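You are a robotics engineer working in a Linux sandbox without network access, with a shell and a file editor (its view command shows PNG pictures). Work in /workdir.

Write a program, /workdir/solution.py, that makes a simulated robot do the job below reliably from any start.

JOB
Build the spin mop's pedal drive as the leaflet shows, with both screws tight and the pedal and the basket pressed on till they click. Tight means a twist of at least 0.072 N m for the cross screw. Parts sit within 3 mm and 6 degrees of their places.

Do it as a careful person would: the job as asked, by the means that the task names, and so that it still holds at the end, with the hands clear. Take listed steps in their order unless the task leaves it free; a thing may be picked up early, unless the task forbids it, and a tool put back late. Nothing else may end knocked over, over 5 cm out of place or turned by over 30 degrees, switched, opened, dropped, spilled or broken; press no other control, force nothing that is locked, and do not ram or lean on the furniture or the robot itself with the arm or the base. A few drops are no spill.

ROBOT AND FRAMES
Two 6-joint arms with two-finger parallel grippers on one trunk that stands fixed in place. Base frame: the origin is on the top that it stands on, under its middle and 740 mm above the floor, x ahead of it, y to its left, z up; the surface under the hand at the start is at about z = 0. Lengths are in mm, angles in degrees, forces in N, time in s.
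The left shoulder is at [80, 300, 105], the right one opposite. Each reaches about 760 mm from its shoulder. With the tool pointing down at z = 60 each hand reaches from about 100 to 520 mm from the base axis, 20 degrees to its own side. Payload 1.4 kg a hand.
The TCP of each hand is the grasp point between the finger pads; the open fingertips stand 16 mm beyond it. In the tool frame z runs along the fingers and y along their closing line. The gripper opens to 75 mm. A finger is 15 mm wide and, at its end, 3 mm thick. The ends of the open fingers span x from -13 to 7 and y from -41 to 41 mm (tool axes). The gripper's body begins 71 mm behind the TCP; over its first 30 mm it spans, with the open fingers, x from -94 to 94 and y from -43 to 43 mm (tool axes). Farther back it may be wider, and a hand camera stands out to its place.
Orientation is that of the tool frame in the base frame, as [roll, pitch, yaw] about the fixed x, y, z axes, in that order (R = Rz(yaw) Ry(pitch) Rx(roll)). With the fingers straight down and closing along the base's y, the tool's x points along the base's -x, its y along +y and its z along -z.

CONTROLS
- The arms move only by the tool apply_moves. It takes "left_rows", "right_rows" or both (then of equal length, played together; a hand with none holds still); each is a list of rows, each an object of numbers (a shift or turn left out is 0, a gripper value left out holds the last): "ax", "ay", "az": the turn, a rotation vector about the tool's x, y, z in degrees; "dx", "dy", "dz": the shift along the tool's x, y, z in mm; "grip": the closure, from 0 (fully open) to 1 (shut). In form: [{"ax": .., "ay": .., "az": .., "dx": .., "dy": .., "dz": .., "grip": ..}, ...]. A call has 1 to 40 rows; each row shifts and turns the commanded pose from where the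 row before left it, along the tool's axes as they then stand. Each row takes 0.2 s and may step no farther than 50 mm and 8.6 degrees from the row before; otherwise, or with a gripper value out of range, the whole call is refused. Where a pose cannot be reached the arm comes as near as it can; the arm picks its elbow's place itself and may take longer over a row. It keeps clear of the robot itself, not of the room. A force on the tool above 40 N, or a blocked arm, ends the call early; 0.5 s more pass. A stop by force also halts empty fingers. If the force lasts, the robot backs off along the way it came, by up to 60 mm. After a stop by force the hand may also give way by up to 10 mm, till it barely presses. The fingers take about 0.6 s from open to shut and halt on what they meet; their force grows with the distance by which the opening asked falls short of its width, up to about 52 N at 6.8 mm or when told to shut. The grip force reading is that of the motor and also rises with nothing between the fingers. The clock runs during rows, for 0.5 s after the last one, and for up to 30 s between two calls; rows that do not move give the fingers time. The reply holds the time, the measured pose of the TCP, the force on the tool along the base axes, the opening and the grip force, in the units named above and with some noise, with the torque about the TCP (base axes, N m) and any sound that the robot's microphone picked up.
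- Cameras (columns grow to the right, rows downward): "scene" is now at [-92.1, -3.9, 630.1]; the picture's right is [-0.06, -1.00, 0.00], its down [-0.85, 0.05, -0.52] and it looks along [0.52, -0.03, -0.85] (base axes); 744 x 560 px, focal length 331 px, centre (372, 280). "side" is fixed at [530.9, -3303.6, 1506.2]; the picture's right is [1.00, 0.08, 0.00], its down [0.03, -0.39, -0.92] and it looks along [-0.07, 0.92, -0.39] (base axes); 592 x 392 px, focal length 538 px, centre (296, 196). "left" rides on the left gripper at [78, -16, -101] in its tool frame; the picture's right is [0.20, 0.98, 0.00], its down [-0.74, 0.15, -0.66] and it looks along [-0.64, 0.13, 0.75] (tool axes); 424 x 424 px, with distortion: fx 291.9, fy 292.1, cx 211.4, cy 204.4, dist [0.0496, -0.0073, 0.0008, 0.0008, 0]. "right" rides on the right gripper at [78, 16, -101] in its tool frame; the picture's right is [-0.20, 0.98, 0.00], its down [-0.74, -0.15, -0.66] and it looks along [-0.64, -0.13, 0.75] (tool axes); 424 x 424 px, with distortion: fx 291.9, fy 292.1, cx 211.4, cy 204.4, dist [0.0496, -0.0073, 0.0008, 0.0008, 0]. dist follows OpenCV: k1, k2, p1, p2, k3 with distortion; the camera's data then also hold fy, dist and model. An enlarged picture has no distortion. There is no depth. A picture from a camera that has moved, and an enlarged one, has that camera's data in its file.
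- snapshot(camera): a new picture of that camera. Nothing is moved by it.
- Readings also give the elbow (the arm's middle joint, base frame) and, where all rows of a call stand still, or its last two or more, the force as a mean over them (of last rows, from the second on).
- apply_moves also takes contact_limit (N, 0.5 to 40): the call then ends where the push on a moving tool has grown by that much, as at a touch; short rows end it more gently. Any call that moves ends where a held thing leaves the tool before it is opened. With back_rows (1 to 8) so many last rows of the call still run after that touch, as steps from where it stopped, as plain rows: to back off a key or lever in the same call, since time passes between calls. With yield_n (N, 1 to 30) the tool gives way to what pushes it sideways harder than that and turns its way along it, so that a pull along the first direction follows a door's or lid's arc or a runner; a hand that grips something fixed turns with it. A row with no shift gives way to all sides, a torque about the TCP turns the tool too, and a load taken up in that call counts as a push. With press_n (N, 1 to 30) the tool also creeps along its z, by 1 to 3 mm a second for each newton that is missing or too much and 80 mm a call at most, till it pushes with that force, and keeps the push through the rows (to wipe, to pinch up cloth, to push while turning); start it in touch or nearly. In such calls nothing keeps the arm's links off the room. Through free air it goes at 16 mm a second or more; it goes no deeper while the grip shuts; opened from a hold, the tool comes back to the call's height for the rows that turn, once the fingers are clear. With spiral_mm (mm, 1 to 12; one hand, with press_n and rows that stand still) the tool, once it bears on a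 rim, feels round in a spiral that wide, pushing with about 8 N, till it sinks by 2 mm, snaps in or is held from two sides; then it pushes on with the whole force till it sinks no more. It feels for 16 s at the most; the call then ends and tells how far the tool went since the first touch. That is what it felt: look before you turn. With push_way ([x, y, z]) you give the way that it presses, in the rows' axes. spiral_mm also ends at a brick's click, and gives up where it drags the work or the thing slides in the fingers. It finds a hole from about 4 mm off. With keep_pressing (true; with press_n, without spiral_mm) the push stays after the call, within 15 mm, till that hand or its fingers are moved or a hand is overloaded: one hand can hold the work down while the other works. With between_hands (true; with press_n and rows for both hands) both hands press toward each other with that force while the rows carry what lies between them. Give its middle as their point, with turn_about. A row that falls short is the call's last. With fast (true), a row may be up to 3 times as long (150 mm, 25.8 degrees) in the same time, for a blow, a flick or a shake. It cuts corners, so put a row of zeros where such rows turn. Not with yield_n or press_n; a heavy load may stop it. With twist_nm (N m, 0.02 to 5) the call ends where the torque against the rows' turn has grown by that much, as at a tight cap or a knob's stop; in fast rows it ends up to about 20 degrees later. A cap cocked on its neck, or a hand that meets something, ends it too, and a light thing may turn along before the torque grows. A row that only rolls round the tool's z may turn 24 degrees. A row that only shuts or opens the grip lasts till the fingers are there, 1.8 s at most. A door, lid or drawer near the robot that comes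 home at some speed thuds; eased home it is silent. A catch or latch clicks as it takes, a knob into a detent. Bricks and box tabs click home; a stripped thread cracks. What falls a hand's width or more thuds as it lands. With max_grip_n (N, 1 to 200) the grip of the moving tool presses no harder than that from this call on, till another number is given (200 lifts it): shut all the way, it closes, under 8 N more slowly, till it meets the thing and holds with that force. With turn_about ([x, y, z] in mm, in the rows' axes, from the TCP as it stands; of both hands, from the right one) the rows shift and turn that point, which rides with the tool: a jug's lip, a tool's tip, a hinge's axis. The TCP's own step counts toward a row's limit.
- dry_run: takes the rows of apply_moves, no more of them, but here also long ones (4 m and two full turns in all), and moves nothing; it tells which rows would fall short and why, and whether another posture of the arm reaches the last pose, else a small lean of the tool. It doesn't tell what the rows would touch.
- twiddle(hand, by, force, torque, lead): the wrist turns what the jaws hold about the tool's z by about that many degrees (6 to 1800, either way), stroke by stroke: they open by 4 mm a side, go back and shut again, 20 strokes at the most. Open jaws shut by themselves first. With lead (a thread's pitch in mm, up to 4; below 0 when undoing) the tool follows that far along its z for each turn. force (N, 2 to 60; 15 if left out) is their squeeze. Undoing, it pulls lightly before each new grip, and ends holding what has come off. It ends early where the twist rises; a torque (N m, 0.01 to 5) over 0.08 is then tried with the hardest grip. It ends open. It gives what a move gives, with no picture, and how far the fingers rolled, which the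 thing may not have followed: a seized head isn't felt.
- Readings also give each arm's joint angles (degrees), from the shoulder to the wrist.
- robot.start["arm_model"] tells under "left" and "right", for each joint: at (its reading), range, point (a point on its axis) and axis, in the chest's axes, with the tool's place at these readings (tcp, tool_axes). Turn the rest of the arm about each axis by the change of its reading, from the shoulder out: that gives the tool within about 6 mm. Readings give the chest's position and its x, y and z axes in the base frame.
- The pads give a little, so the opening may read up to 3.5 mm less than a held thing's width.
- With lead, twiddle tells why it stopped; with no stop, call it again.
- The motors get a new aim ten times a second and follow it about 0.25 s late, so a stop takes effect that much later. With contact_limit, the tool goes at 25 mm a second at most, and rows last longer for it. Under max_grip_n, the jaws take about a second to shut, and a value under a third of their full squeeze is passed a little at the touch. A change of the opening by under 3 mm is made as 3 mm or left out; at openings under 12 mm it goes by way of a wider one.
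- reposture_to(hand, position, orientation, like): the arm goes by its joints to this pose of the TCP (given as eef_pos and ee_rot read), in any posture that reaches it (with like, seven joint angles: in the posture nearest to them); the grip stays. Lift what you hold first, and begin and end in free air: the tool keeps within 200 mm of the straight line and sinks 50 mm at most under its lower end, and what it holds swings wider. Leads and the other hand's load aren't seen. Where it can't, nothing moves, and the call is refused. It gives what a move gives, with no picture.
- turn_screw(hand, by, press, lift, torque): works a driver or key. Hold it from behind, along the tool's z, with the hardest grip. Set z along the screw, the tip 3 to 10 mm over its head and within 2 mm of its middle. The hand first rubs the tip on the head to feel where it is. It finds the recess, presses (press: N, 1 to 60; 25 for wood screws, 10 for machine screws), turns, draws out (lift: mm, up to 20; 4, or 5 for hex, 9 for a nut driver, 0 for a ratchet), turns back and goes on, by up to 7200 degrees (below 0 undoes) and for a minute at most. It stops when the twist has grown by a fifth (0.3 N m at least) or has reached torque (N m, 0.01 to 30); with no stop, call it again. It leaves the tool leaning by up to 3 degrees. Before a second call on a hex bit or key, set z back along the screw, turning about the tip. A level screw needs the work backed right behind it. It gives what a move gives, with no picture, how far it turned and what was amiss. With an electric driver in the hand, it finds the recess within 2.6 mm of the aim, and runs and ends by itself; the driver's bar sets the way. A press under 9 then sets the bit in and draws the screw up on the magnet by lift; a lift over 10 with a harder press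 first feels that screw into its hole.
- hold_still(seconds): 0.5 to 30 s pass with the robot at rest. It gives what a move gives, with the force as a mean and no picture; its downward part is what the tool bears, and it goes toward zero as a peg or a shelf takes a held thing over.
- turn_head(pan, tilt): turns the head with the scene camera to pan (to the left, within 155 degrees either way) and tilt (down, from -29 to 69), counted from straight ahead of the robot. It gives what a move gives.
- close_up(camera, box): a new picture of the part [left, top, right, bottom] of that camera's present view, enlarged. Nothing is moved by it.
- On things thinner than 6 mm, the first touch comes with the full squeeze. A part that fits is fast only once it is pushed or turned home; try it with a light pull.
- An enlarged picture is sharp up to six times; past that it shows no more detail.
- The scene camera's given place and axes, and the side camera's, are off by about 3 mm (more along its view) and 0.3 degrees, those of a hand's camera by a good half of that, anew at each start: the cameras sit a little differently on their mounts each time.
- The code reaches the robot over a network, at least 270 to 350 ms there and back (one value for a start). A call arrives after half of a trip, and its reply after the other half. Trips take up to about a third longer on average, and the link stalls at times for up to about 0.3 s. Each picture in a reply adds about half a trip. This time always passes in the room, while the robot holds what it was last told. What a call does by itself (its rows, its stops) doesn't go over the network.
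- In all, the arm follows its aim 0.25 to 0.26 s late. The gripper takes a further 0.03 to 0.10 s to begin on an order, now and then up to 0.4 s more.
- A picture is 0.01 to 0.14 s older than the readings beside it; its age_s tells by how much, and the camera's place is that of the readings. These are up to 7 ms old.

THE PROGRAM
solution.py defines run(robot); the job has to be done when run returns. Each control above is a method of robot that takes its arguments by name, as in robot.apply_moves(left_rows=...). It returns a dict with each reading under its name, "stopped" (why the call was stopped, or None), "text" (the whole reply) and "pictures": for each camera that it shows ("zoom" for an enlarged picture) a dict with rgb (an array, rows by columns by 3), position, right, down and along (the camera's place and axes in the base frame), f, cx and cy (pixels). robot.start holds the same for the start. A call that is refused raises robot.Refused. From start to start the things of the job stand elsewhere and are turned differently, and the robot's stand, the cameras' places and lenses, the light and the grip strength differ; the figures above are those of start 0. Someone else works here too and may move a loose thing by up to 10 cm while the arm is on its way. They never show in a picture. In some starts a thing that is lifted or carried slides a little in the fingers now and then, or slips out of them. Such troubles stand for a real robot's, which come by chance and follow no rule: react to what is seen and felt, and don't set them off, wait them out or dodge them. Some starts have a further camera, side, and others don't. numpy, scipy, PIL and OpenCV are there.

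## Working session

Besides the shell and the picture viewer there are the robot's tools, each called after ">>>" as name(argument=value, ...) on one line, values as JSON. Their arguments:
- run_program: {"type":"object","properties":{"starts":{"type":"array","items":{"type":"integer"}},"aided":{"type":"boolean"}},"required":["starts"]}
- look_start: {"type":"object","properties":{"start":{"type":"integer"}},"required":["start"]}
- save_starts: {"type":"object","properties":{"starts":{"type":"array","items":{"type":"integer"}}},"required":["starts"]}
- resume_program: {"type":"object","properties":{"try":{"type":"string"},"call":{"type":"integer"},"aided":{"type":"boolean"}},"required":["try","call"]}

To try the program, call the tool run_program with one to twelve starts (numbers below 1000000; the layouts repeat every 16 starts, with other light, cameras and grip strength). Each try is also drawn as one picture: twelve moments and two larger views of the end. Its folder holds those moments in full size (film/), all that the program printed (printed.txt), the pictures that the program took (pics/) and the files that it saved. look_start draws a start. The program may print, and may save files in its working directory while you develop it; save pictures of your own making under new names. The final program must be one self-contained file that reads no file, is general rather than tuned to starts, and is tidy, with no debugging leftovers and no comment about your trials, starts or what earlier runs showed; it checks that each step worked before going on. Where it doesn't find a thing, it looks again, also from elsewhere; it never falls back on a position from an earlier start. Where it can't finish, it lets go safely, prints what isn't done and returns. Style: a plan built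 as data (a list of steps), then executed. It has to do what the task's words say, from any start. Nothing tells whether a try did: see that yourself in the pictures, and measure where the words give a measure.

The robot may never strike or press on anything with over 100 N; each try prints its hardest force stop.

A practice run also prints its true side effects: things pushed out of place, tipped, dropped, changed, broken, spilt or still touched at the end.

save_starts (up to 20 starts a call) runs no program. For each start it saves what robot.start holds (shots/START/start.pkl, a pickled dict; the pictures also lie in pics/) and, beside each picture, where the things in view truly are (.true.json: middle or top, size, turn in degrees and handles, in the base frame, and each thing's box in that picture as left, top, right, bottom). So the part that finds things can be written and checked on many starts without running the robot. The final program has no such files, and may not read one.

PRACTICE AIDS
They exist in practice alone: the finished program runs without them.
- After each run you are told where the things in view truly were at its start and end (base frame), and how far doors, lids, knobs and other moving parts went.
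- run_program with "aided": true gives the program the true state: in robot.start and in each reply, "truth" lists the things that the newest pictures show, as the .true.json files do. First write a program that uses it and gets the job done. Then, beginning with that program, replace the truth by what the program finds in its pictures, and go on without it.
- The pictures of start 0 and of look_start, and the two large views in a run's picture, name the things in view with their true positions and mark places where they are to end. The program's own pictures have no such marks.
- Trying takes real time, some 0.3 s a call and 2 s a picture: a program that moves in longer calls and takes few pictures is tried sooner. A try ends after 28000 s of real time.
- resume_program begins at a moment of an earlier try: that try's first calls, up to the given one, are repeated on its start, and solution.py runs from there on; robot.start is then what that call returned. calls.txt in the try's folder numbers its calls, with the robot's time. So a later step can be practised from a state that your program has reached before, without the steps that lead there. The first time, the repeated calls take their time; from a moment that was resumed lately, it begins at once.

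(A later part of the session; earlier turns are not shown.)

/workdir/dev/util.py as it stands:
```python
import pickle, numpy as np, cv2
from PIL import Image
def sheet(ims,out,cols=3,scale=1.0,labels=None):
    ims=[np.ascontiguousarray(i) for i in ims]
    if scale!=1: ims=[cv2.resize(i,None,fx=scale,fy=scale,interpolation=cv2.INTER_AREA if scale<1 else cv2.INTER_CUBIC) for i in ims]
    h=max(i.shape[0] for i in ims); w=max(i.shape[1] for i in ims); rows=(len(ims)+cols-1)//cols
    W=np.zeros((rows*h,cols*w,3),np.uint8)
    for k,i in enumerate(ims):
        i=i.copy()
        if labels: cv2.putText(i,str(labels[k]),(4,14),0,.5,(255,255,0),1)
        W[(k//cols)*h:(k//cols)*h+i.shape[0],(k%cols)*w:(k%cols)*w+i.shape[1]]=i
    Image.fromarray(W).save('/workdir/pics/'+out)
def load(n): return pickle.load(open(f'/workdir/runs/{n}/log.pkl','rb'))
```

View /workdir/pics/a.png

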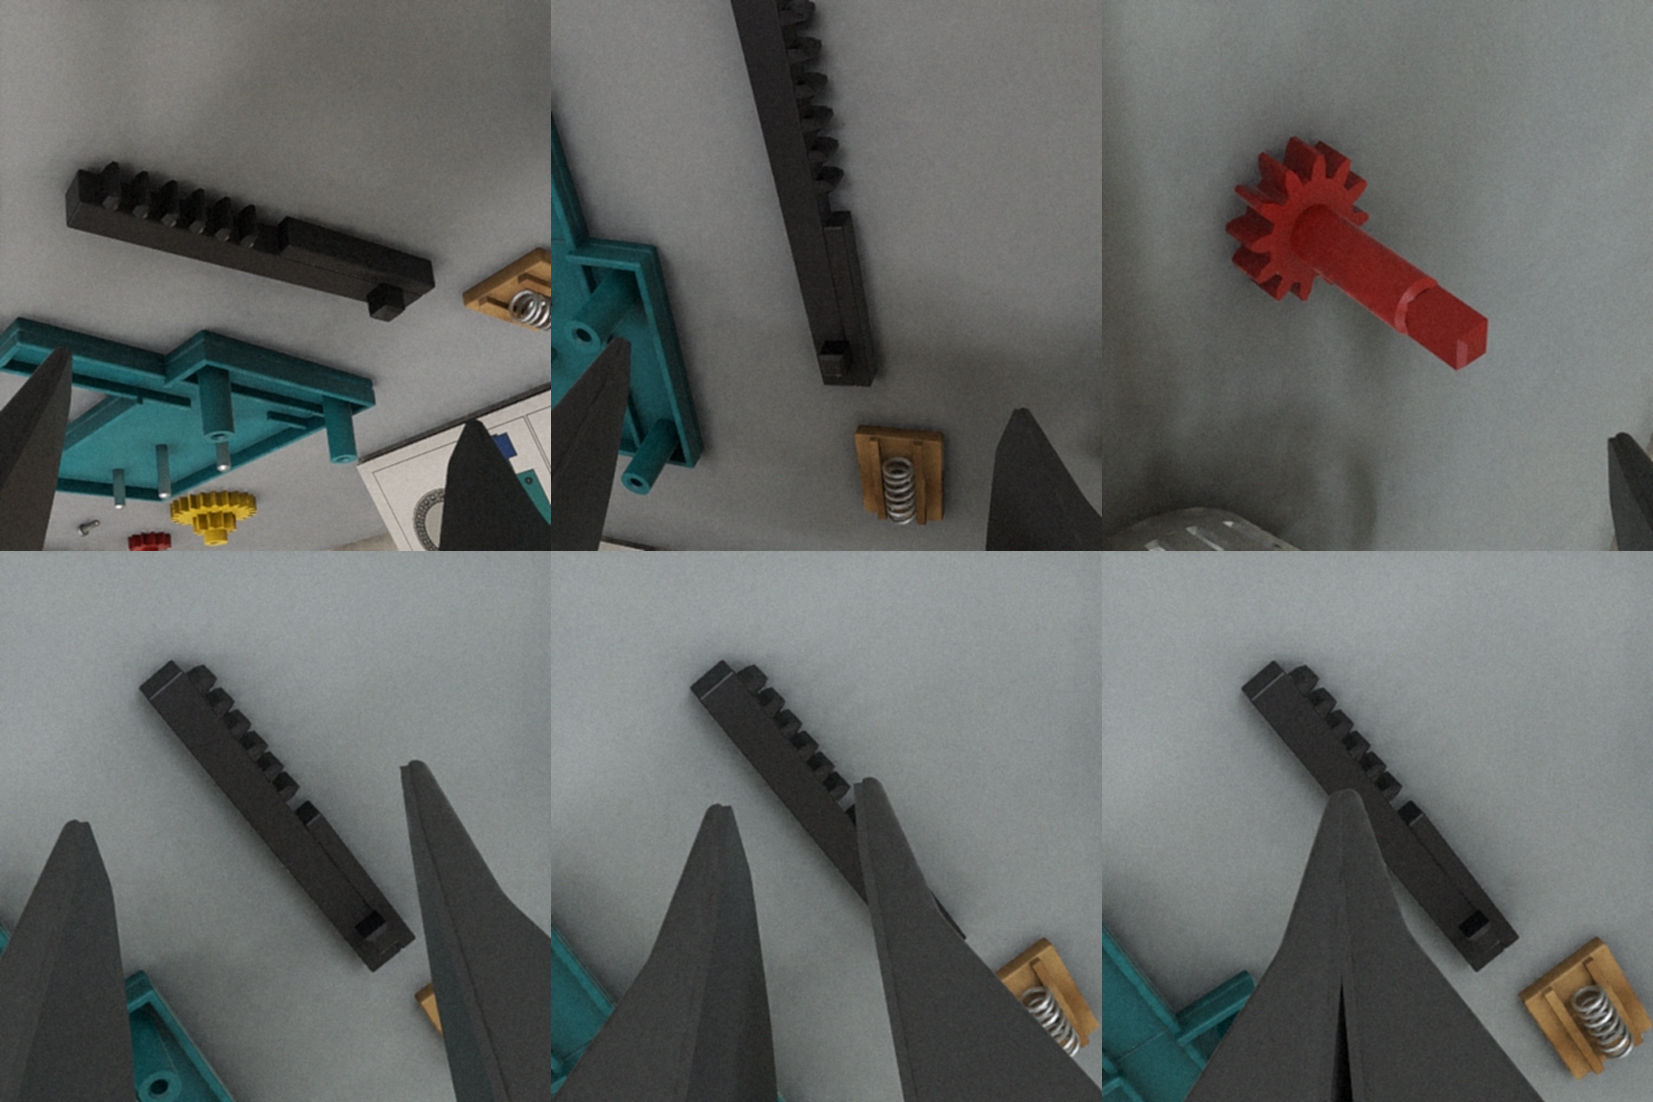

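```bash
mkdir -p /workdir/src && cd /workdir/src && cat > a_base.py <<'E'
"""Builds the spin mop's pedal drive with two arms, a head camera and two hand cameras."""
import cv2
import numpy as np
from numpy import cos, degrees, pi, radians, sin
from numpy.linalg import norm
from scipy.ndimage import gaussian_filter1d, map_coordinates
from scipy.spatial.transform import Rotation

# ---------------------------------------------------------------- geometry

UP = np.array([0.0, 0.0, 1.0])


def rx(a):
    return np.array([[1, 0, 0], [0, cos(a), -sin(a)], [0, sin(a), cos(a)]])


def ry(a):
    return np.array([[cos(a), 0, sin(a)], [0, 1, 0], [-sin(a), 0, cos(a)]])


def rz(a):
    return np.array([[cos(a), -sin(a), 0], [sin(a), cos(a), 0], [0, 0, 1]])


def pose(rot=None, at=(0, 0, 0)):
    T = np.eye(4)
    if rot is not None:
        T[:3, :3] = rot
    T[:3, 3] = at
    return T


def shift(x=0.0, y=0.0, z=0.0):
    return pose(None, (x, y, z))


def flat(x, y, yaw, z=0.0):
    return pose(rz(yaw), (x, y, z))


def raised(T, height):
    return shift(z=height) @ T


def inv(T):
    return pose(T[:3, :3].T, -T[:3, :3].T @ T[:3, 3])


def carry(T, points):
    return np.asarray(points, float) @ T[:3, :3].T + T[:3, 3]


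def unit(v):
    return v / (norm(v, axis=-1, keepdims=True) + 1e-12)


def wrap(a, period=2 * pi):
    return (a + period / 2) % period - period / 2


def yaw_of(T):
    return np.arctan2(T[1, 0] - T[0, 1], T[0, 0] + T[1, 1])


def lean_of(T):
    return np.arccos(np.clip(T[2, 2], -1, 1))


def from_twist(x):
    """The pose for a shift x[:3] and a rotation vector x[3:]."""
    return pose(cv2.Rodrigues(np.array(x[3:6], float))[0], x[:3])


def to_twist(T):
    return np.r_[T[:3, 3], Rotation.from_matrix(T[:3, :3]).as_rotvec()]


def blend(A, B, share):
    return A @ from_twist(to_twist(inv(A) @ B) * share)


E
cat > c_shape.py <<'E'
# ---------------------------------------------------------------- shapes and their edges

class Solid:
    """A convex prism or frustum between two counter-clockwise outlines."""

    def __init__(self, low, high, z0, z1, smooth=False, edged=True, frame=np.eye(4)):
        n = len(low)
        a, b = carry(frame, np.c_[low, np.full(n, z0)]), carry(frame, np.c_[high, np.full(n, z1)])
        nxt, up = (np.arange(n) + 1) % n, frame[:3, 2]
        sides = unit(np.cross(a[nxt] - a + b[nxt] - b, b - a))
        self.corners = np.r_[a, b]
        self.normals = np.r_[sides, [up, -up]]
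        self.offsets = np.r_[(sides * a).sum(1), up @ b[0], -up @ a[0]]
        self.centre = self.corners.mean(0)
        self.radius = norm(self.corners - self.centre, axis=1).max()
        self.edges = []
        for i in range(n if edged else 0):
            self.edges += [(a[i], a[nxt[i]], sides[i], -up, False), (b[i], b[nxt[i]], sides[i], up, False),
                           (a[i], b[i], sides[i - 1], sides[i], smooth)]

    def contains(self, points, margin=0.0):
        return (points @ self.normals.T < self.offsets + margin).all(1)

    def blocks(self, points, ways, length):
        """Whether each ray from a point along its way meets the solid within the length."""
        to = self.centre - points
        along = (to * ways).sum(1)
        near = np.flatnonzero(((to * to).sum(1) - along ** 2 < self.radius ** 2) & (along > -self.radius))
        hit = np.zeros(len(points), bool)
        gap, rate = self.offsets - points[near] @ self.normals.T, ways[near] @ self.normals.T
        rate[np.abs(rate) < 1e-9] = 1e-9
        t = gap / rate
        enter, leave = np.where(rate < 0, t, 0).max(1), np.where(rate > 0, t, np.inf).min(1)
        hit[near] = (enter < leave - 0.02) & (enter < (length[near] if np.ndim(length) else length))
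        return hit


def rect(x0, x1, y0, y1):
    return np.array([[x0, y0], [x1, y0], [x1, y1], [x0, y1]], float)


def ring(x, y, r, n=24):
    a = np.arange(n) * 2 * pi / n
    return np.c_[x + r * cos(a), y + r * sin(a)]


def box(x0, x1, y0, y1, z0, z1, **options):
    return Solid(rect(x0, x1, y0, y1), rect(x0, x1, y0, y1), z0, z1, **options)


def cone(x, y, r0, r1, z0, z1, n=24, **options):
    return Solid(ring(x, y, r0, n), ring(x, y, r1, n), z0, z1, smooth=True, **options)


def tooth(root, tip, widths):
    """The outline of a tooth along +x, from its half widths at the root, the middle and the tip."""
    xs = [root - 0.6, (root + tip) / 2, tip]
    return np.array([[x, -w] for x, w in zip(xs, widths)] + [[x, w] for x, w in zip(xs[::-1], widths[::-1])])


def gear(teeth, root, tip, widths, z0, z1, phase=0.0):
    outline = tooth(root, tip, widths)
    return [cone(0, 0, root, root, z0, z1, 48)] + [
        Solid(outline, outline, z0, z1, frame=flat(0, 0, phase + 2 * pi * k / teeth)) for k in range(teeth)]


def hole(x, y, z, r, n=24):
    """The edges of a round opening in a top face."""
    p = np.c_[ring(x, y, r, n), np.full(n, z)]
    return [(p[i - 1], p[i], unit([x, y, z] - (p[i - 1] + p[i]) / 2), UP, False) for i in range(n)]


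class Shape:
    """A thing as a union of convex solids, with points spread along its outer edges."""

    def __init__(self, solids, colour, spacing, holes=()):
        self.solids, self.colour = solids, colour
        self.corners = np.concatenate([s.corners for s in solids])
        self.centre = (self.corners.min(0) + self.corners.max(0)) / 2
        self.radius = norm(self.corners - self.centre, axis=1).max()
        rows = []
        for is_hole, edges in ((0, [e for s in solids for e in s.edges]), (1, holes)):
            for a, b, n1, n2, smooth in edges:
                n = max(1, round(norm(b - a) / spacing))
                rows += [np.r_[a + (b - a) * (k + 0.5) / n, unit(b - a), n1, n2, smooth, is_hole] for k in range(n)]
        rows = np.array(rows)
        points, n1, n2 = rows[:, :3], rows[:, 6:9], rows[:, 9:12]
        buried = np.zeros(len(rows), bool)
        for way in (n1 - 0.5 * n2, n2 - 0.5 * n1, n1 + n2):
            for solid in solids:
                buried |= solid.contains(points + 0.05 * way)
        rows = rows[~buried | (rows[:, 13] > 0)]
        self.points, self.tangents, self.n1, self.n2 = (rows[:, i:i + 3] for i in (0, 3, 6, 9))
        self.smooth, self.is_hole = rows[:, 12] > 0, rows[:, 13] > 0

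    def blocks(self, points, ways, length):
        hit = np.zeros(len(points), bool)
        for solid in self.solids:
            hit |= solid.blocks(points, ways, length)
        return hit


E
cat > e_see.py <<'E'
# ---------------------------------------------------------------- pictures

def tint(colour, rgb):
    """How much white-balanced pixels (the table is 1, 1, 1) look like the colour, from 0 to 1."""
    r, g, b = rgb[..., 0], rgb[..., 1], rgb[..., 2]
    level = (r + g + b) / 3 + 0.05
    spread = (rgb.max(-1) - rgb.min(-1)) / level
    if colour == "teal":
        value = (np.minimum(g, b + 0.1 * level) - r - 1.5 * np.maximum(0, b - g - 0.12 * level)) / level / 0.55
    elif colour == "yellow":
        value = (np.minimum(r, g / 0.8) - b) / level / 0.9 * np.clip((g / (r + 0.01) - 0.66) / 0.08, 0, 1)
    elif colour == "wood":
        value = (r - b) / level / 0.55 * np.clip((g / (r + 0.01) - 0.48) / 0.08, 0, 1)
    elif colour == "red":
        value = (r - 1.35 * np.maximum(g, b)) / level / 0.7
    elif colour == "blue":
        value = (b - np.maximum(r, 1.15 * g)) / level / 0.45
    elif colour == "black":
        value = (0.72 - level) / 0.3 * np.clip((0.55 - spread) / 0.2, 0, 1)
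    else:
        value = (level - 1.05) / 0.25 * np.clip((0.45 - spread) / 0.2, 0, 1)
    return np.clip(value, 0, 1)


class View:
    """An undistorted picture with its lens; 'pose' is the best guess of where the camera stood."""

    def __init__(self, picture, where, white=None):
        self.raw = picture["rgb"]
        self.f, self.centre = float(picture["f"]), np.array([picture["cx"], picture["cy"]]) - 0.5
        self.size = np.array(self.raw.shape[1::-1])
        self.pose = where
        self.white = self.table_colour() if white is None else white
        self.rgb = self.raw.astype(np.float32) / self.white.astype(np.float32)
        self.tints = {}

    def table_colour(self):
        """The commonest grey that is not dark."""
        pixels = cv2.blur(self.raw, (5, 5))[::4, ::4].reshape(-1, 3).astype(float)
        grey = pixels[(np.ptp(pixels, axis=1) < 0.22 * pixels.mean(1)) & (pixels.mean(1) > 75)]
        return np.median(grey, axis=0) if len(grey) > 50 else np.full(3, 135.0)

    def tinted(self, colour):
        if colour not in self.tints:
            self.tints[colour] = tint(colour, cv2.GaussianBlur(self.rgb, (0, 0), 0.8))
        return self.tints[colour]

    def pixel(self, local):
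        return self.centre + self.f * local[..., :2] / np.maximum(local[..., 2:], 1.0)

    def project(self, points):
        return self.pixel(carry(inv(self.pose), points))

    def rays(self, pixels):
        offsets = (np.asarray(pixels, float) - self.centre) / self.f
        return np.concatenate([offsets, np.ones_like(offsets[..., :1])], -1) @ self.pose[:3, :3].T

    def on_level(self, pixels, z):
        ways = self.rays(pixels)
        return self.pose[:3, 3] + ways * ((z - self.pose[2, 3]) / np.minimum(ways[..., 2:], -1e-3))

    def holds(self, pixels, margin=3):
        return ((pixels > margin) & (pixels < self.size - 1 - margin)).all(-1)


def sample(image, pixels):
    """Bilinear values of the image at a grid of pixels."""
    grid = pixels.astype(np.float32)
    return cv2.remap(image, grid[..., 0], grid[..., 1], cv2.INTER_LINEAR, borderMode=cv2.BORDER_REPLICATE)


class Edges:
    """The edge points of a shape at the pose T that a view shows, given other things that may hide them."""

    def __init__(self, view, shape, T, others=(), most=500):
        self.view, self.shape = view, shape
        eye = carry(inv(T), view.pose[:3, 3])
        ways = unit(eye - shape.points)
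        f1, f2 = (shape.n1 * ways).sum(1), (shape.n2 * ways).sum(1)
        contour = f1 * f2 < 0
        use = np.where(shape.is_hole, f2 > 0.2, contour | ((f1 > 0) & (f2 > 0) & ~shape.smooth))
        use &= np.abs((shape.tangents * ways).sum(1)) < 0.97
        index = np.flatnonzero(use & view.holds(view.project(carry(T, shape.points))))
        if len(index) > 3 * most:
            index = index[np.linspace(0, len(index) - 1, 3 * most).astype(int)]
        self.expected = len(index)
        outward = unit(np.cross(shape.tangents[index], ways[index]))
        outward *= np.sign((outward * (shape.n1 + shape.n2)[index]).sum(1) + 1e-9)[:, None]
        points, ways = shape.points[index], ways[index]
        lifted = points + 0.12 * outward * contour[index, None] + 0.3 * ways
        distance = norm(eye - points, axis=1)
        shown = ~shape.blocks(lifted, ways, distance)
        for other, place in others:
            into = inv(place) @ T
            shown[shown] = ~other.blocks(carry(into, lifted[shown]), ways[shown] @ into[:3, :3].T, distance[shown])
        keep = np.flatnonzero(shown)
        if len(keep) > most:
            keep = keep[np.linspace(0, len(keep) - 1, most).astype(int)]
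        self.index = index[keep]
        self.points, self.outward = points[keep], outward[keep]
        beside = self.points + self.outward * (0.2 + 2.5 * distance[keep, None] / view.f) + 60 * ways[keep]
        self.outline = contour[self.index] & ~shape.is_hole[self.index] & ~shape.blocks(beside, -ways[keep], np.inf)

    def drawn(self, local):
        """Pixels and outward normals of the points, with the shape at this pose in the camera's frame."""
        at = self.view.pixel(carry(local, self.points))
        along = self.view.pixel(carry(local, self.points + 0.1 * self.shape.tangents[self.index])) - at
        normal = unit(along[:, ::-1] * [1, -1])
        out = self.view.pixel(carry(local, self.points + 0.1 * self.outward)) - at
        return at, normal * np.sign((normal * out).sum(1) + 1e-12)[:, None]

    def search(self, local, reach):
        """Looks along each point's normal for the picture's edge: its pixel, the normal and a weight."""
        at, normal = self.drawn(local)
        steps = np.arange(-np.ceil(reach) - 4, np.ceil(reach) + 4.1, 0.5)
        line = at[:, None] + normal[:, None] * steps[:, None]
        side = (normal[:, ::-1] * [1, -1])[:, None]
        colours = sum(sample(self.view.rgb, line + k * side) for k in (-1, 0, 1)) / 3
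        slope = norm(gaussian_filter1d(colours, 1.6, axis=1, order=1), axis=2) * 2
        score = slope / (slope + 0.12)
        if self.shape.colour:
            own = tint(self.shape.colour, gaussian_filter1d(colours, 1.0, axis=1))
            inner, outer = np.roll(own, 5, 1), np.roll(own, -5, 1)
            change = np.clip(inner - outer, 0, 1)
            gate = np.where(self.outline[:, None], 0.15 + 0.85 * change, 0.1 + 0.4 * np.maximum(inner, outer))
            score = score * gate
        peak = (slope >= np.roll(slope, 1, 1)) & (slope > np.roll(slope, -1, 1)) & (np.abs(steps) <= reach)
        best = np.argmax(score * peak * np.exp(-0.5 * (steps / (0.7 * reach)) ** 2), axis=1).clip(1, len(steps) - 2)
        rows = np.arange(len(at))
        left, mid, right = slope[rows, best - 1], slope[rows, best], slope[rows, best + 1]
        offset = steps[best] + 0.25 * np.clip((right - left) / np.maximum(2 * mid - left - right, 1e-6), -2, 2)
        found = at + normal * offset[:, None]
        weight = score[rows, best] * peak[rows, best] * (mid > 0.012) * self.view.holds(found, 2)
        return found, normal, weight

    def terms(self, local, found, normal, weight, spread):
        """Normal equations for a twist of the shape in its own frame, and the points' misses in pixels."""
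        p = carry(local, self.points)
        miss = ((found - self.view.pixel(p)) * normal).sum(1)
        pull = np.c_[normal, -(normal * p[:, :2]).sum(1) / p[:, 2]] * (self.view.f / p[:, 2:]) @ local[:3, :3]
        J = np.c_[pull, np.cross(self.points, pull)]
        w = weight * np.clip(1 - (miss / spread) ** 2, 0, 1) ** 2
        return (J.T * w) @ J, J.T @ (w * miss), miss


class Fit:
    """The outcome of fitting a shape to pictures: its pose, how well the edges agree, and their information."""

    def __init__(self, T, agreement, count, information):
        self.pose, self.agreement, self.count, self.information = T, agreement, count, information

    def good(self, agreement=0.6, count=30):
        return self.agreement >= agreement and self.count >= count


def fit(views, shape, start, spread, reach, others=()):
    """Refines a pose on the edges. 'spread' holds the start's doubt along and about the shape's own axes
    (mm and degrees); 'reach' is how far, in mm, the edges are sought at first."""
    stiffness = np.diag(1 / np.r_[spread[:3], radians(spread[3:])] ** 2)
    T, agree, count, information = start, 0, 0, np.zeros((6, 6))
    for stage, share in enumerate((1, 0.7, 0.45, 0.25, 0.12, 0, 0)):
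        if stage in (0, 2, 5):
            edges = [e for e in (Edges(v, shape, T, others) for v in views) if len(e.points) > 5]
        matches = []
        for e in edges:
            local = inv(e.view.pose) @ T
            pixels = max(2.5, min(45, share * reach * e.view.f / max(carry(local, shape.centre)[2], 50)))
            matches.append((e, e.search(local, pixels), pixels))
        for narrow in (1.6, 1.0, 0.7):
            information, push, agree, count = np.zeros((6, 6)), np.zeros(6), 0, 0
            for e, (found, normal, weight), pixels in matches:
                H, g, miss = e.terms(inv(e.view.pose) @ T, found, normal, weight, narrow * pixels)
                trust = min(1, 150 / len(miss)) / (0.15 * pixels) ** 2
                information, push = information + H * trust, push + g * trust
                agree += ((np.abs(miss) < 1.3) & (weight > 0.06))[e.outline].sum()
                count += e.outline.sum()
            T = T @ from_twist(np.linalg.solve(information + stiffness, push - stiffness @ to_twist(inv(start) @ T)))
    return Fit(T, agree / max(count, 1), count, information)


def outline_match(view, shape, T, reach, others=()):
    """Slides the shape's outline over the picture by up to 'reach' mm; gives the best score and the slid pose."""
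    edges = Edges(view, shape, T, others, 160)
    if edges.outline.sum() < 12:
        return 0.0, T
    local = inv(view.pose) @ T
    depth = carry(local, shape.centre)[2]
    at, normal = (x[edges.outline] for x in edges.drawn(local))
    span = reach * view.f / depth
    step = max(1.0, span / 14)
    offsets = np.stack(np.meshgrid(*[np.arange(-14, 15) * step] * 2), -1).reshape(-1, 2)
    offsets = offsets[norm(offsets, axis=1) <= span + 0.1]
    image = cv2.GaussianBlur(view.tinted(shape.colour), (0, 0), 0.6 * step)
    spots, gap = at + offsets[:, None], normal * (1 + 1.2 * step)
    scores = ((sample(image, spots - gap) - sample(image, spots + gap)) * view.holds(spots, 1)).mean(1)
    best = np.argmax(scores)
    return scores[best], pose(None, view.pose[:3, :2] @ offsets[best] * depth / view.f) @ T


E
cat > ../dev/lib.py <<'E'
import glob,pickle,time,sys
sys.path.insert(0,'/workdir/dev')
for _f in sorted(glob.glob('/workdir/src/[a-y]_*.py')): exec(compile(open(_f).read(),_f,'exec'))
from util import sheet, load
np.set_printoptions(precision=2,suppress=True,linewidth=170)
def picpose(p):
    R=np.array([p['right'],p['down'],p['along']]).T; u,_,v=np.linalg.svd(R); return pose(u@v,p['position'])
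def overlay(view,items,others=(),scale=2):
    im=cv2.resize(view.raw,None,fx=scale,fy=scale,interpolation=cv2.INTER_CUBIC)
    for shape,T in items:
        e=Edges(view,shape,T,others,2500)
        if not len(e.points): continue
        at,_=e.drawn(inv(view.pose)@T)
        for a,o in zip(((at+.5)*scale-.5).round().astype(int),e.outline):
            cv2.circle(im,tuple(map(int,a)),1 if scale>1.5 else 0,(255,0,255) if o else (255,255,0),-1)
    return im
E
cd ../dev; cat > geo.py <<'E'
from lib import *
def housing(P):
    L,W,h,t,fl=P['L'],P['W'],P['h'],P['t'],P['fl']
    s=[box(-L,L,-W,W,0,fl),box(-L,L,W-t,W,fl,h),box(L-t,L,-W,W-t,fl,h),box(-L,-L+t,-W,W-t,fl,h),
       box(-L+t,P['c0'],-W,-W+t,fl,h),box(P['c3'],L-t,-W,-W+t,fl,h),
       box(P['c0'],P['c3'],P['end'],-W,0,fl),box(P['c0'],P['c1'],P['end'],W-t,fl,P['hr']),box(P['c2'],P['c3'],P['end'],P['r2'],fl,P['hr']),
       box(P['c1'],P['c2'],P['end'],P['end1'],fl,P['he']),box(P['r0'],P['r1'],P['r1y'],W-t,fl,P['hr'])]
    holes=[]
    for y in (P['py1'],P['py2']):
        s.append(cone(P['px'],y,P['pr'],P['pr'],fl,P['ph'])); holes+=hole(P['px'],y,P['ph'],P['phr'])
    for k in '123':
        s.append(cone(P['x'+k],P['y'],P['r'],P['r'],fl,P['z'+k]-P['ch'])); s.append(cone(P['x'+k],P['y'],P['r'],P['rt'],P['z'+k]-P['ch'],P['z'+k]))
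    return Shape(s,'teal',1.5,holes)
housing.P=dict(L=86,W=47,h=10,t=2.5,fl=4,c0=-61.8,c1=-59.3,c2=-40.5,c3=-38,end=-105,end1=-102.5,he=10,hr=10,r2=-22,r0=-45.3,r1=-42.8,r1y=17,px=-74,py1=33.5,py2=-33.5,pr=5.5,ph=36,phr=2.5,x1=-31.2,x2=16.8,x3=60,y=0,r=3,rt=1.5,ch=2,z1=32,z2=32,z3=27)
def cover(P):
    s=[box(-P['L'],P['L'],-P['W'],P['W'],0,P['h']),box(P['h0'],P['h1'],P['hy']-P['hw'],P['hy']+P['hw'],P['h'],P['hh']),cone(P['bx'],P['by'],P['br'],P['br'],P['h'],P['bh'],40)]
    holes=hole(P['bx'],P['by'],P['bh'],P['bi'],32)+hole(P['px'],P['py1'],P['h'],P['pr'])+hole(P['px'],P['py2'],P['h'],P['pr'])
    return Shape(s,'teal',1.5,holes)
cover.P=dict(L=86,W=47,h=28,h0=-18,h1=18,hy=0,hw=6,hh=38,bx=60,by=0,br=14,bh=38,bi=7,px=-74,py1=33.5,py2=-33.5,pr=2.8)
def tpose(t,off=(0,0)):
    T=flat(t['centre'][0],t['centre'][1],radians(t['yaw'])); return T@shift(*off)
def views(run,tag,cam=None):
    L=load(run); out=[]
    for i,l in enumerate(L):
        if l['tag'] in(tag,tag+' zoom') and (cam is None or l['cam']==cam):
            if l['cam']=='scene': w=View(L[0]['pic'],np.eye(4)).white
            elif 'zoom' in l['tag']: w=View(L[i-1]['pic'],np.eye(4)).white
            else: w=None
            v=View(l['pic'],picpose(l['pic']),w); v.l=l; v.i=i; v.run=run; out.append(v)
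    return out,L[0]['truth']
def fingers(v):
    if v.l['cam']=='scene': return []
    h=v.l['cam']; r=v.l['read']; T=pose(Rotation.from_euler('xyz',r[h+'_ee_rot'],degrees=True).as_matrix(),r[h+'_eef_pos'])
    return [(FING,T)]
FING=Shape([Solid(rect(-60,12,35,62),rect(-8,5,35,43),-70,18),Solid(rect(-60,12,-62,-35),rect(-8,5,-43,-35),-70,18),box(-94,-10,-70,70,-110,-68)],None,5)
if __name__=='__main__':
    H=housing(housing.P); C=cover(cover.P); ims=[]; res={}
    for run in ['007_start0','007_start3','007_start9']:
      for tag,S,off in [('gear housing',H,(0,29)),('gear cover',C,(0,0))]:
        V,tr=views(run,tag); T0=tpose(tr[tag],off)
        for v in V:
            t=time.time(); o=fingers(v); best=None
            c=sorted([outline_match(v,S,T0@flat(0,0,radians(a)),30,o) for a in (-6,-3,0,3,6)],key=lambda x:-x[0])
            f=fit([v],S,c[0][1],[10,10,10,4,4,4],6,o)
            f=fit([v],S,f.pose,[10,10,10,4,4,4],2,o)
            res[run,v.i]=inv(v.pose)@f.pose
            if run=='007_start3':
                x=to_twist(inv(T0)@f.pose); print(v.i,v.l['cam'],round(c[0][0],2),round(f.agreement,2),f.count,x[:3],degrees(x[3:]),round(time.time()-t,2))
                if v.i in (1,7,14,20,36,37): ims.append(overlay(v,[(S,f.pose)],o,1 if v.l['cam']=='scene' else 1.3))
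    sheet(ims,'a.png',3); pickle.dump(res,open('poses.pkl','wb'))
E
python3 geo.py
```

```text
1 scene 0.86 0.99 147 [-0.44  0.86  0.11] [ 0.7   0.23 -0.09] 0.16
14 right 0.83 0.89 145 [ 4.47 -1.27 -6.1 ] [-2.13 -0.16 -2.81] 0.13
15 right 0.65 0.77 152 [11.4  -5.06 -3.25] [-1.47 -1.86 -3.21] 0.12
16 right 0.76 0.79 140 [ 9.2  -0.45 -3.15] [-2.31 -0.41 -3.33] 0.12
17 right 0.66 0.76 149 [12.01 -4.9  -2.75] [-0.33  0.76 -3.67] 0.12
18 right 0.77 0.84 151 [11.27 -2.92 -2.73] [-0.74 -0.14 -3.18] 0.12
19 right 0.6 0.93 136 [10.06  6.55  0.51] [-0.2   0.24 -3.09] 0.13
20 right 0.88 0.94 149 [ 5.82 -0.49 -3.37] [-1.65 -0.79 -3.25] 0.12
21 right 0.72 0.85 134 [ 7.98  1.38 -6.69] [-3.2   0.69 -3.01] 0.12
22 right 0.83 0.87 143 [ 7.91 -1.28 -9.31] [-2.18  1.01 -2.23] 0.13
23 right 0.86 0.77 144 [ 3.92 -1.63 -5.55] [-2.46 -0.38 -3.14] 0.12
24 right 0.87 0.81 135 [ 9.46 -0.3  -2.03] [-1.27 -0.71 -2.73] 0.13
25 right 0.84 0.84 153 [ 8.27 -5.19 -3.53] [-2.19 -0.24 -3.31] 0.12
26 right 0.81 0.82 146 [ 5.77 -3.2  -3.86] [-1.88 -1.   -3.19] 0.13
27 right 0.88 0.8 135 [ 6.35  0.33 -1.84] [-2.14  0.28 -3.14] 0.13
28 right 0.72 0.79 130 [ 8.06  1.23 -2.07] [-1.47 -0.56 -3.35] 0.12
29 right 0.87 0.93 144 [ 6.56  0.99 -1.65] [-1.31  0.26 -2.74] 0.13
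30 right 0.72 0.83 145 [12.27 -3.97 -1.89] [-0.21  1.11 -3.53] 0.12
31 right 0.75 0.96 137 [ 6.29  0.03 -6.36] [-2.94  0.17 -2.96] 0.12
32 right 0.91 0.8 135 [ 5.09 -0.04 -1.81] [-1.6   0.08 -2.87] 0.12
33 right 0.77 0.91 141 [ 6.95  2.03 -2.32] [-2.06  0.62 -2.77] 0.12
34 right 0.89 0.95 136 [ 4.36 -1.11 -0.65] [-1.79 -0.23 -3.09] 0.12
35 right 0.8 0.88 137 [12.02  1.23 -3.49] [-0.2   0.85 -2.65] 0.12
50 left 0.72 1.0 137 [10.6   0.65  7.06] [ 2.89 -0.34 -2.11] 0.12
51 left 0.82 0.9 138 [11.97  1.5   7.47] [ 1.29 -1.14 -2.21] 0.12
52 left 0.67 0.88 136 [10.73  4.84  8.75] [ 2.04 -1.14 -2.08] 0.12
53 left 0.8 0.97 132 [8.03 3.28 7.47] [ 2.96 -0.7  -1.57] 0.12
54 left 0.77 0.74 145 [13.45  2.04  9.03] [ 1.49 -1.53 -2.03] 0.12
55 left 0.85 0.77 132 [7.1  4.52 4.8 ] [ 2.05 -1.48 -1.94] 0.12
7 scene 0.8 0.74 243 [ 11.35  -6.99 -15.43] [-1.71 -0.99  0.45] 0.13
36 left 0.73 1.0 259 [ 2.11 -5.92 -3.  ] [-1.15 -0.89 -2.27] 0.09
37 left 0.84 0.98 252 [ 3.28 -3.97 -4.24] [-2.14 -1.01 -1.98] 0.09
38 left 0.76 0.84 254 [-1.06 -7.23  0.08] [-0.62 -1.5  -0.92] 0.09
39 left 0.82 0.98 254 [ 7.01 -4.01 -3.99] [-1.73 -1.03 -2.08] 0.09
40 left 0.79 0.98 253 [-1.1  -3.67 -2.15] [-4.35 -0.77 -2.29] 0.09
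41 left 0.75 1.0 265 [ 0.47 -2.66 -3.28] [-3.41 -2.03 -2.11] 0.09
42 left 0.76 1.0 253 [-1.04 -7.85 -1.6 ] [-0.93 -1.34 -1.45] 0.1
43 left 0.89 0.94 235 [ 1.19 -3.72  0.73] [-1.54 -1.35 -1.32] 0.1
44 left 0.84 0.98 294 [ 1.23 -3.48 -0.65] [-0.73 -1.53 -1.57] 0.1
45 left 0.83 1.0 262 [-0.55 -6.82 -3.97] [-2.68 -0.54 -2.19] 0.09
46 left 0.84 1.0 271 [ 2.2  -2.62 -1.83] [-2.64 -2.23 -1.42] 0.1
47 left 0.62 1.0 280 [-2.82  1.92 -5.3 ] [-1.88 -1.23 -1.7 ] 0.09
48 left 0.81 0.98 247 [ 1.59 -7.77 -2.05] [-1.6  -1.17 -2.04] 0.09
49 left 0.76 0.95 259 [ 0.54 -7.25 -2.51] [-1.79 -0.45 -2.02] 0.09
```

View /workdir/pics/a.png

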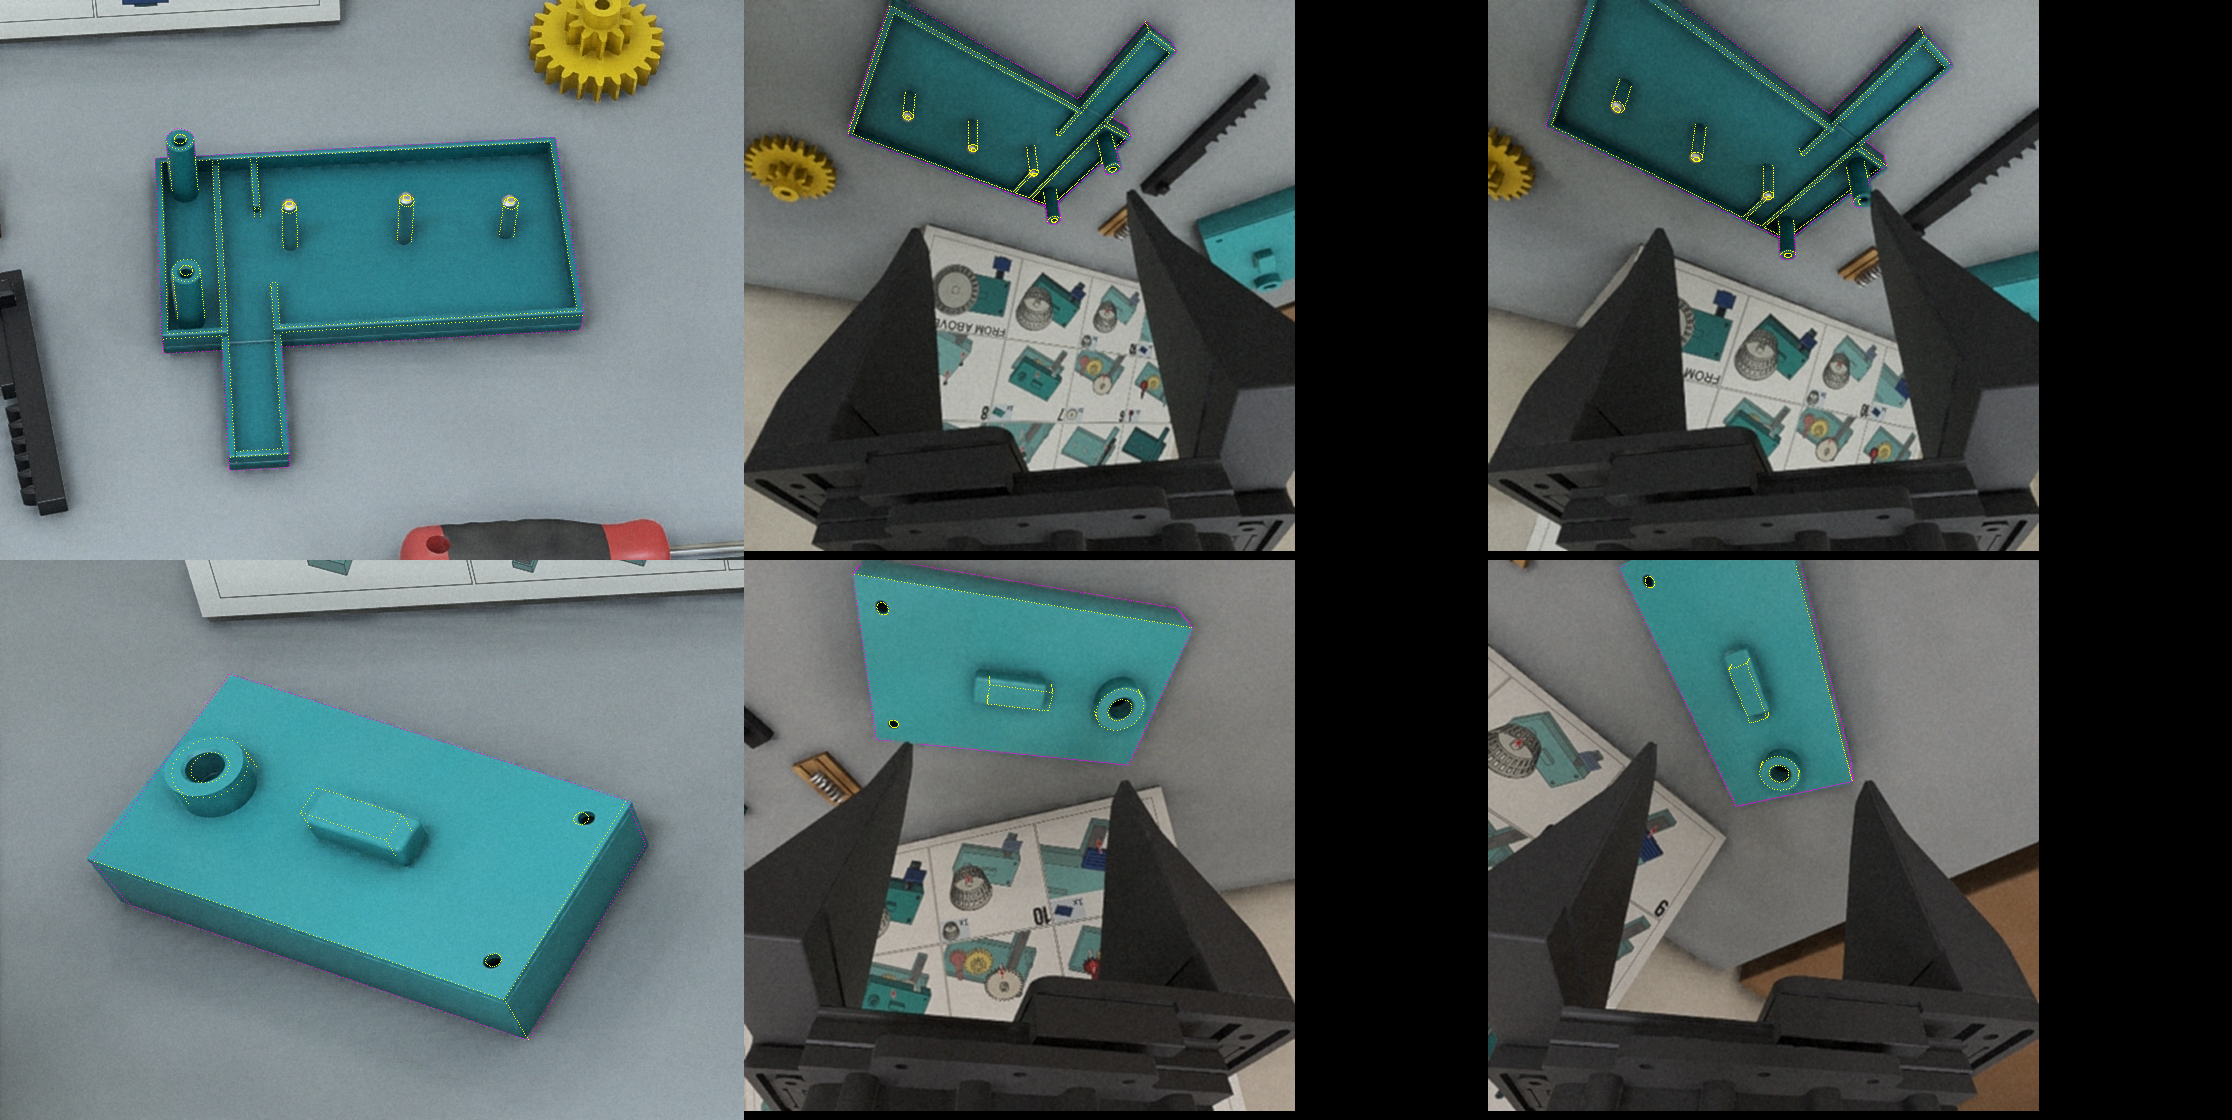

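```bash
cd /workdir/dev; cat > ba.py <<'E'
from geo import *
def alledges(S,holes): 
    E=[e for s in S.solids for e in s.edges]+list(holes)
    return np.array([e[0] for e in E]),np.array([e[1] for e in E])
_S=Shape
import geo, lib
class Sh(_S):
    lazy=False
    def __init__(s,solids,colour,spacing,holes=(),**k):
        s.holes_=holes
        if Sh.lazy: s.solids=solids
        else: _S.__init__(s,solids,colour,spacing,holes,**k)
geo.Shape=Sh; Shape=Sh
def bundle(build,P,items,free,rounds=4,reach=(4,3,2.5,2.5,2.5,2.5),spread=[10,10,10,4,4,4],prior=2.0):
    """items: [view, T, others]"""
    P=dict(P)
    for it in range(rounds):
        S=build(P); A,B=alledges(S,S.holes_)
        eid=np.zeros(len(S.points),int); fr=np.zeros(len(S.points)); D=B-A; L2=(D*D).sum(1)
        for i,p in enumerate(S.points):
            t=np.clip(((p-A)*D).sum(1)/L2,0,1); d=norm(A+D*t[:,None]-p,axis=1)+1-np.abs(unit(D)@S.tangents[i]); eid[i]=d.argmin(); fr[i]=t[eid[i]]
        Sh.lazy=True; dP=[]
        for k in free:
            Q=dict(P); Q[k]+=.01; S2=build(Q); A2,B2=alledges(S2,S2.holes_)
            dP.append((A2[eid]+(B2-A2)[eid]*fr[:,None]-S.points)/.01)
        Sh.lazy=False; dP=np.array(dP)
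        n=len(free); H=np.eye(n)/prior**2; g=np.zeros(n); tot=[]
        for x in items:
            v,T,o=x; f=fit([v],S,T,spread,1.5,o); x[1]=T=f.pose
            if f.agreement<.45: continue
            e=Edges(v,S,T,o,1500); loc=inv(v.pose)@T
            px=reach[it]; found,normal,w=e.search(loc,px)
            p=carry(loc,e.points); miss=((found-v.pixel(p))*normal).sum(1)
            pull=np.c_[normal,-(normal*p[:,:2]).sum(1)/p[:,2]]*(v.f/p[:,2:])@loc[:3,:3]
            J=np.c_[pull,np.cross(e.points,pull)]; K=np.einsum('knj,nj->nk',dP[:,e.index],pull)
            w=w*np.clip(1-(miss/(1.2*px))**2,0,1)**2*4
            Hp=(J.T*w)@J+np.diag(1/np.r_[spread[:3],radians(spread[3:])]**2); X=(J.T*w)@K
            H+=(K.T*w)@K-X.T@np.linalg.solve(Hp,X); g+=K.T@(w*miss)-X.T@np.linalg.solve(Hp,J.T@(w*miss)); tot.append(f.agreement)
        d=np.linalg.solve(H,g); sd=np.sqrt(np.diag(np.linalg.inv(H)))
        for k,x in zip(free,d): P[k]+=x*1.2
    print('views',len(tot),'agree',np.mean(tot).round(2),' '.join(f'{k}={P[k]:.2f}'+(f'(±{s:.1f})' if s>.1 else '') for k,s in zip(free,sd)))
    return P
RUNS=['007_start0','007_start3','007_start9']
if __name__=='__main__':
    res=pickle.load(open('poses.pkl','rb'))
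    cover.P.update(h0=-24,h1=14)
    for tag,b in [('gear housing',housing),('gear cover',cover)]:
        items=[[v,v.pose@res[run,v.i],fingers(v)] for run in RUNS for v in views(run,tag)[0]]
        P=bundle(b,b.P,items,[k for k in b.P if k not in('L',)],6)
        S=b(P)
        for v,T,o in items:
            f=fit([v],S,T,[10,10,10,4,4,4],2,o); res[v.run,v.i]=inv(v.pose)@f.pose
    pickle.dump(res,open('poses2.pkl','wb'))
E
time python3 ba.py
```

```text
views 87 agree 0.89 W=46.83 h=11.76 t=2.39 fl=4.00(±2.0) c0=-61.84 c1=-59.34 c2=-40.35 c3=-37.94 end=-105.17 end1=-102.70 he=8.83 hr=9.02 r2=-20.37 r0=-45.68 r1=-43.03 r1y=20.39 px=-74.31 py1=34.16 py2=-34.15 pr=6.00 ph=35.10 phr=2.47 x1=-31.13 x2=16.86 x3=59.88 y=2.12 r=2.72 rt=2.72(±2.0) ch=-0.11(±1.0) z1=29.93(±1.0) z2=29.87(±1.0) z3=24.88(±1.0)
views 45 agree 0.98 W=46.92 h=25.13 h0=-25.65 h1=13.34 hy=1.98 hw=7.54 hh=35.23 bx=59.67 by=1.90 br=13.98 bh=36.89 bi=7.12 px=-74.18 py1=33.97 py2=-34.11 pr=2.87
real	0m51.531s
user	1m22.158s
sys	0m0.404s
```

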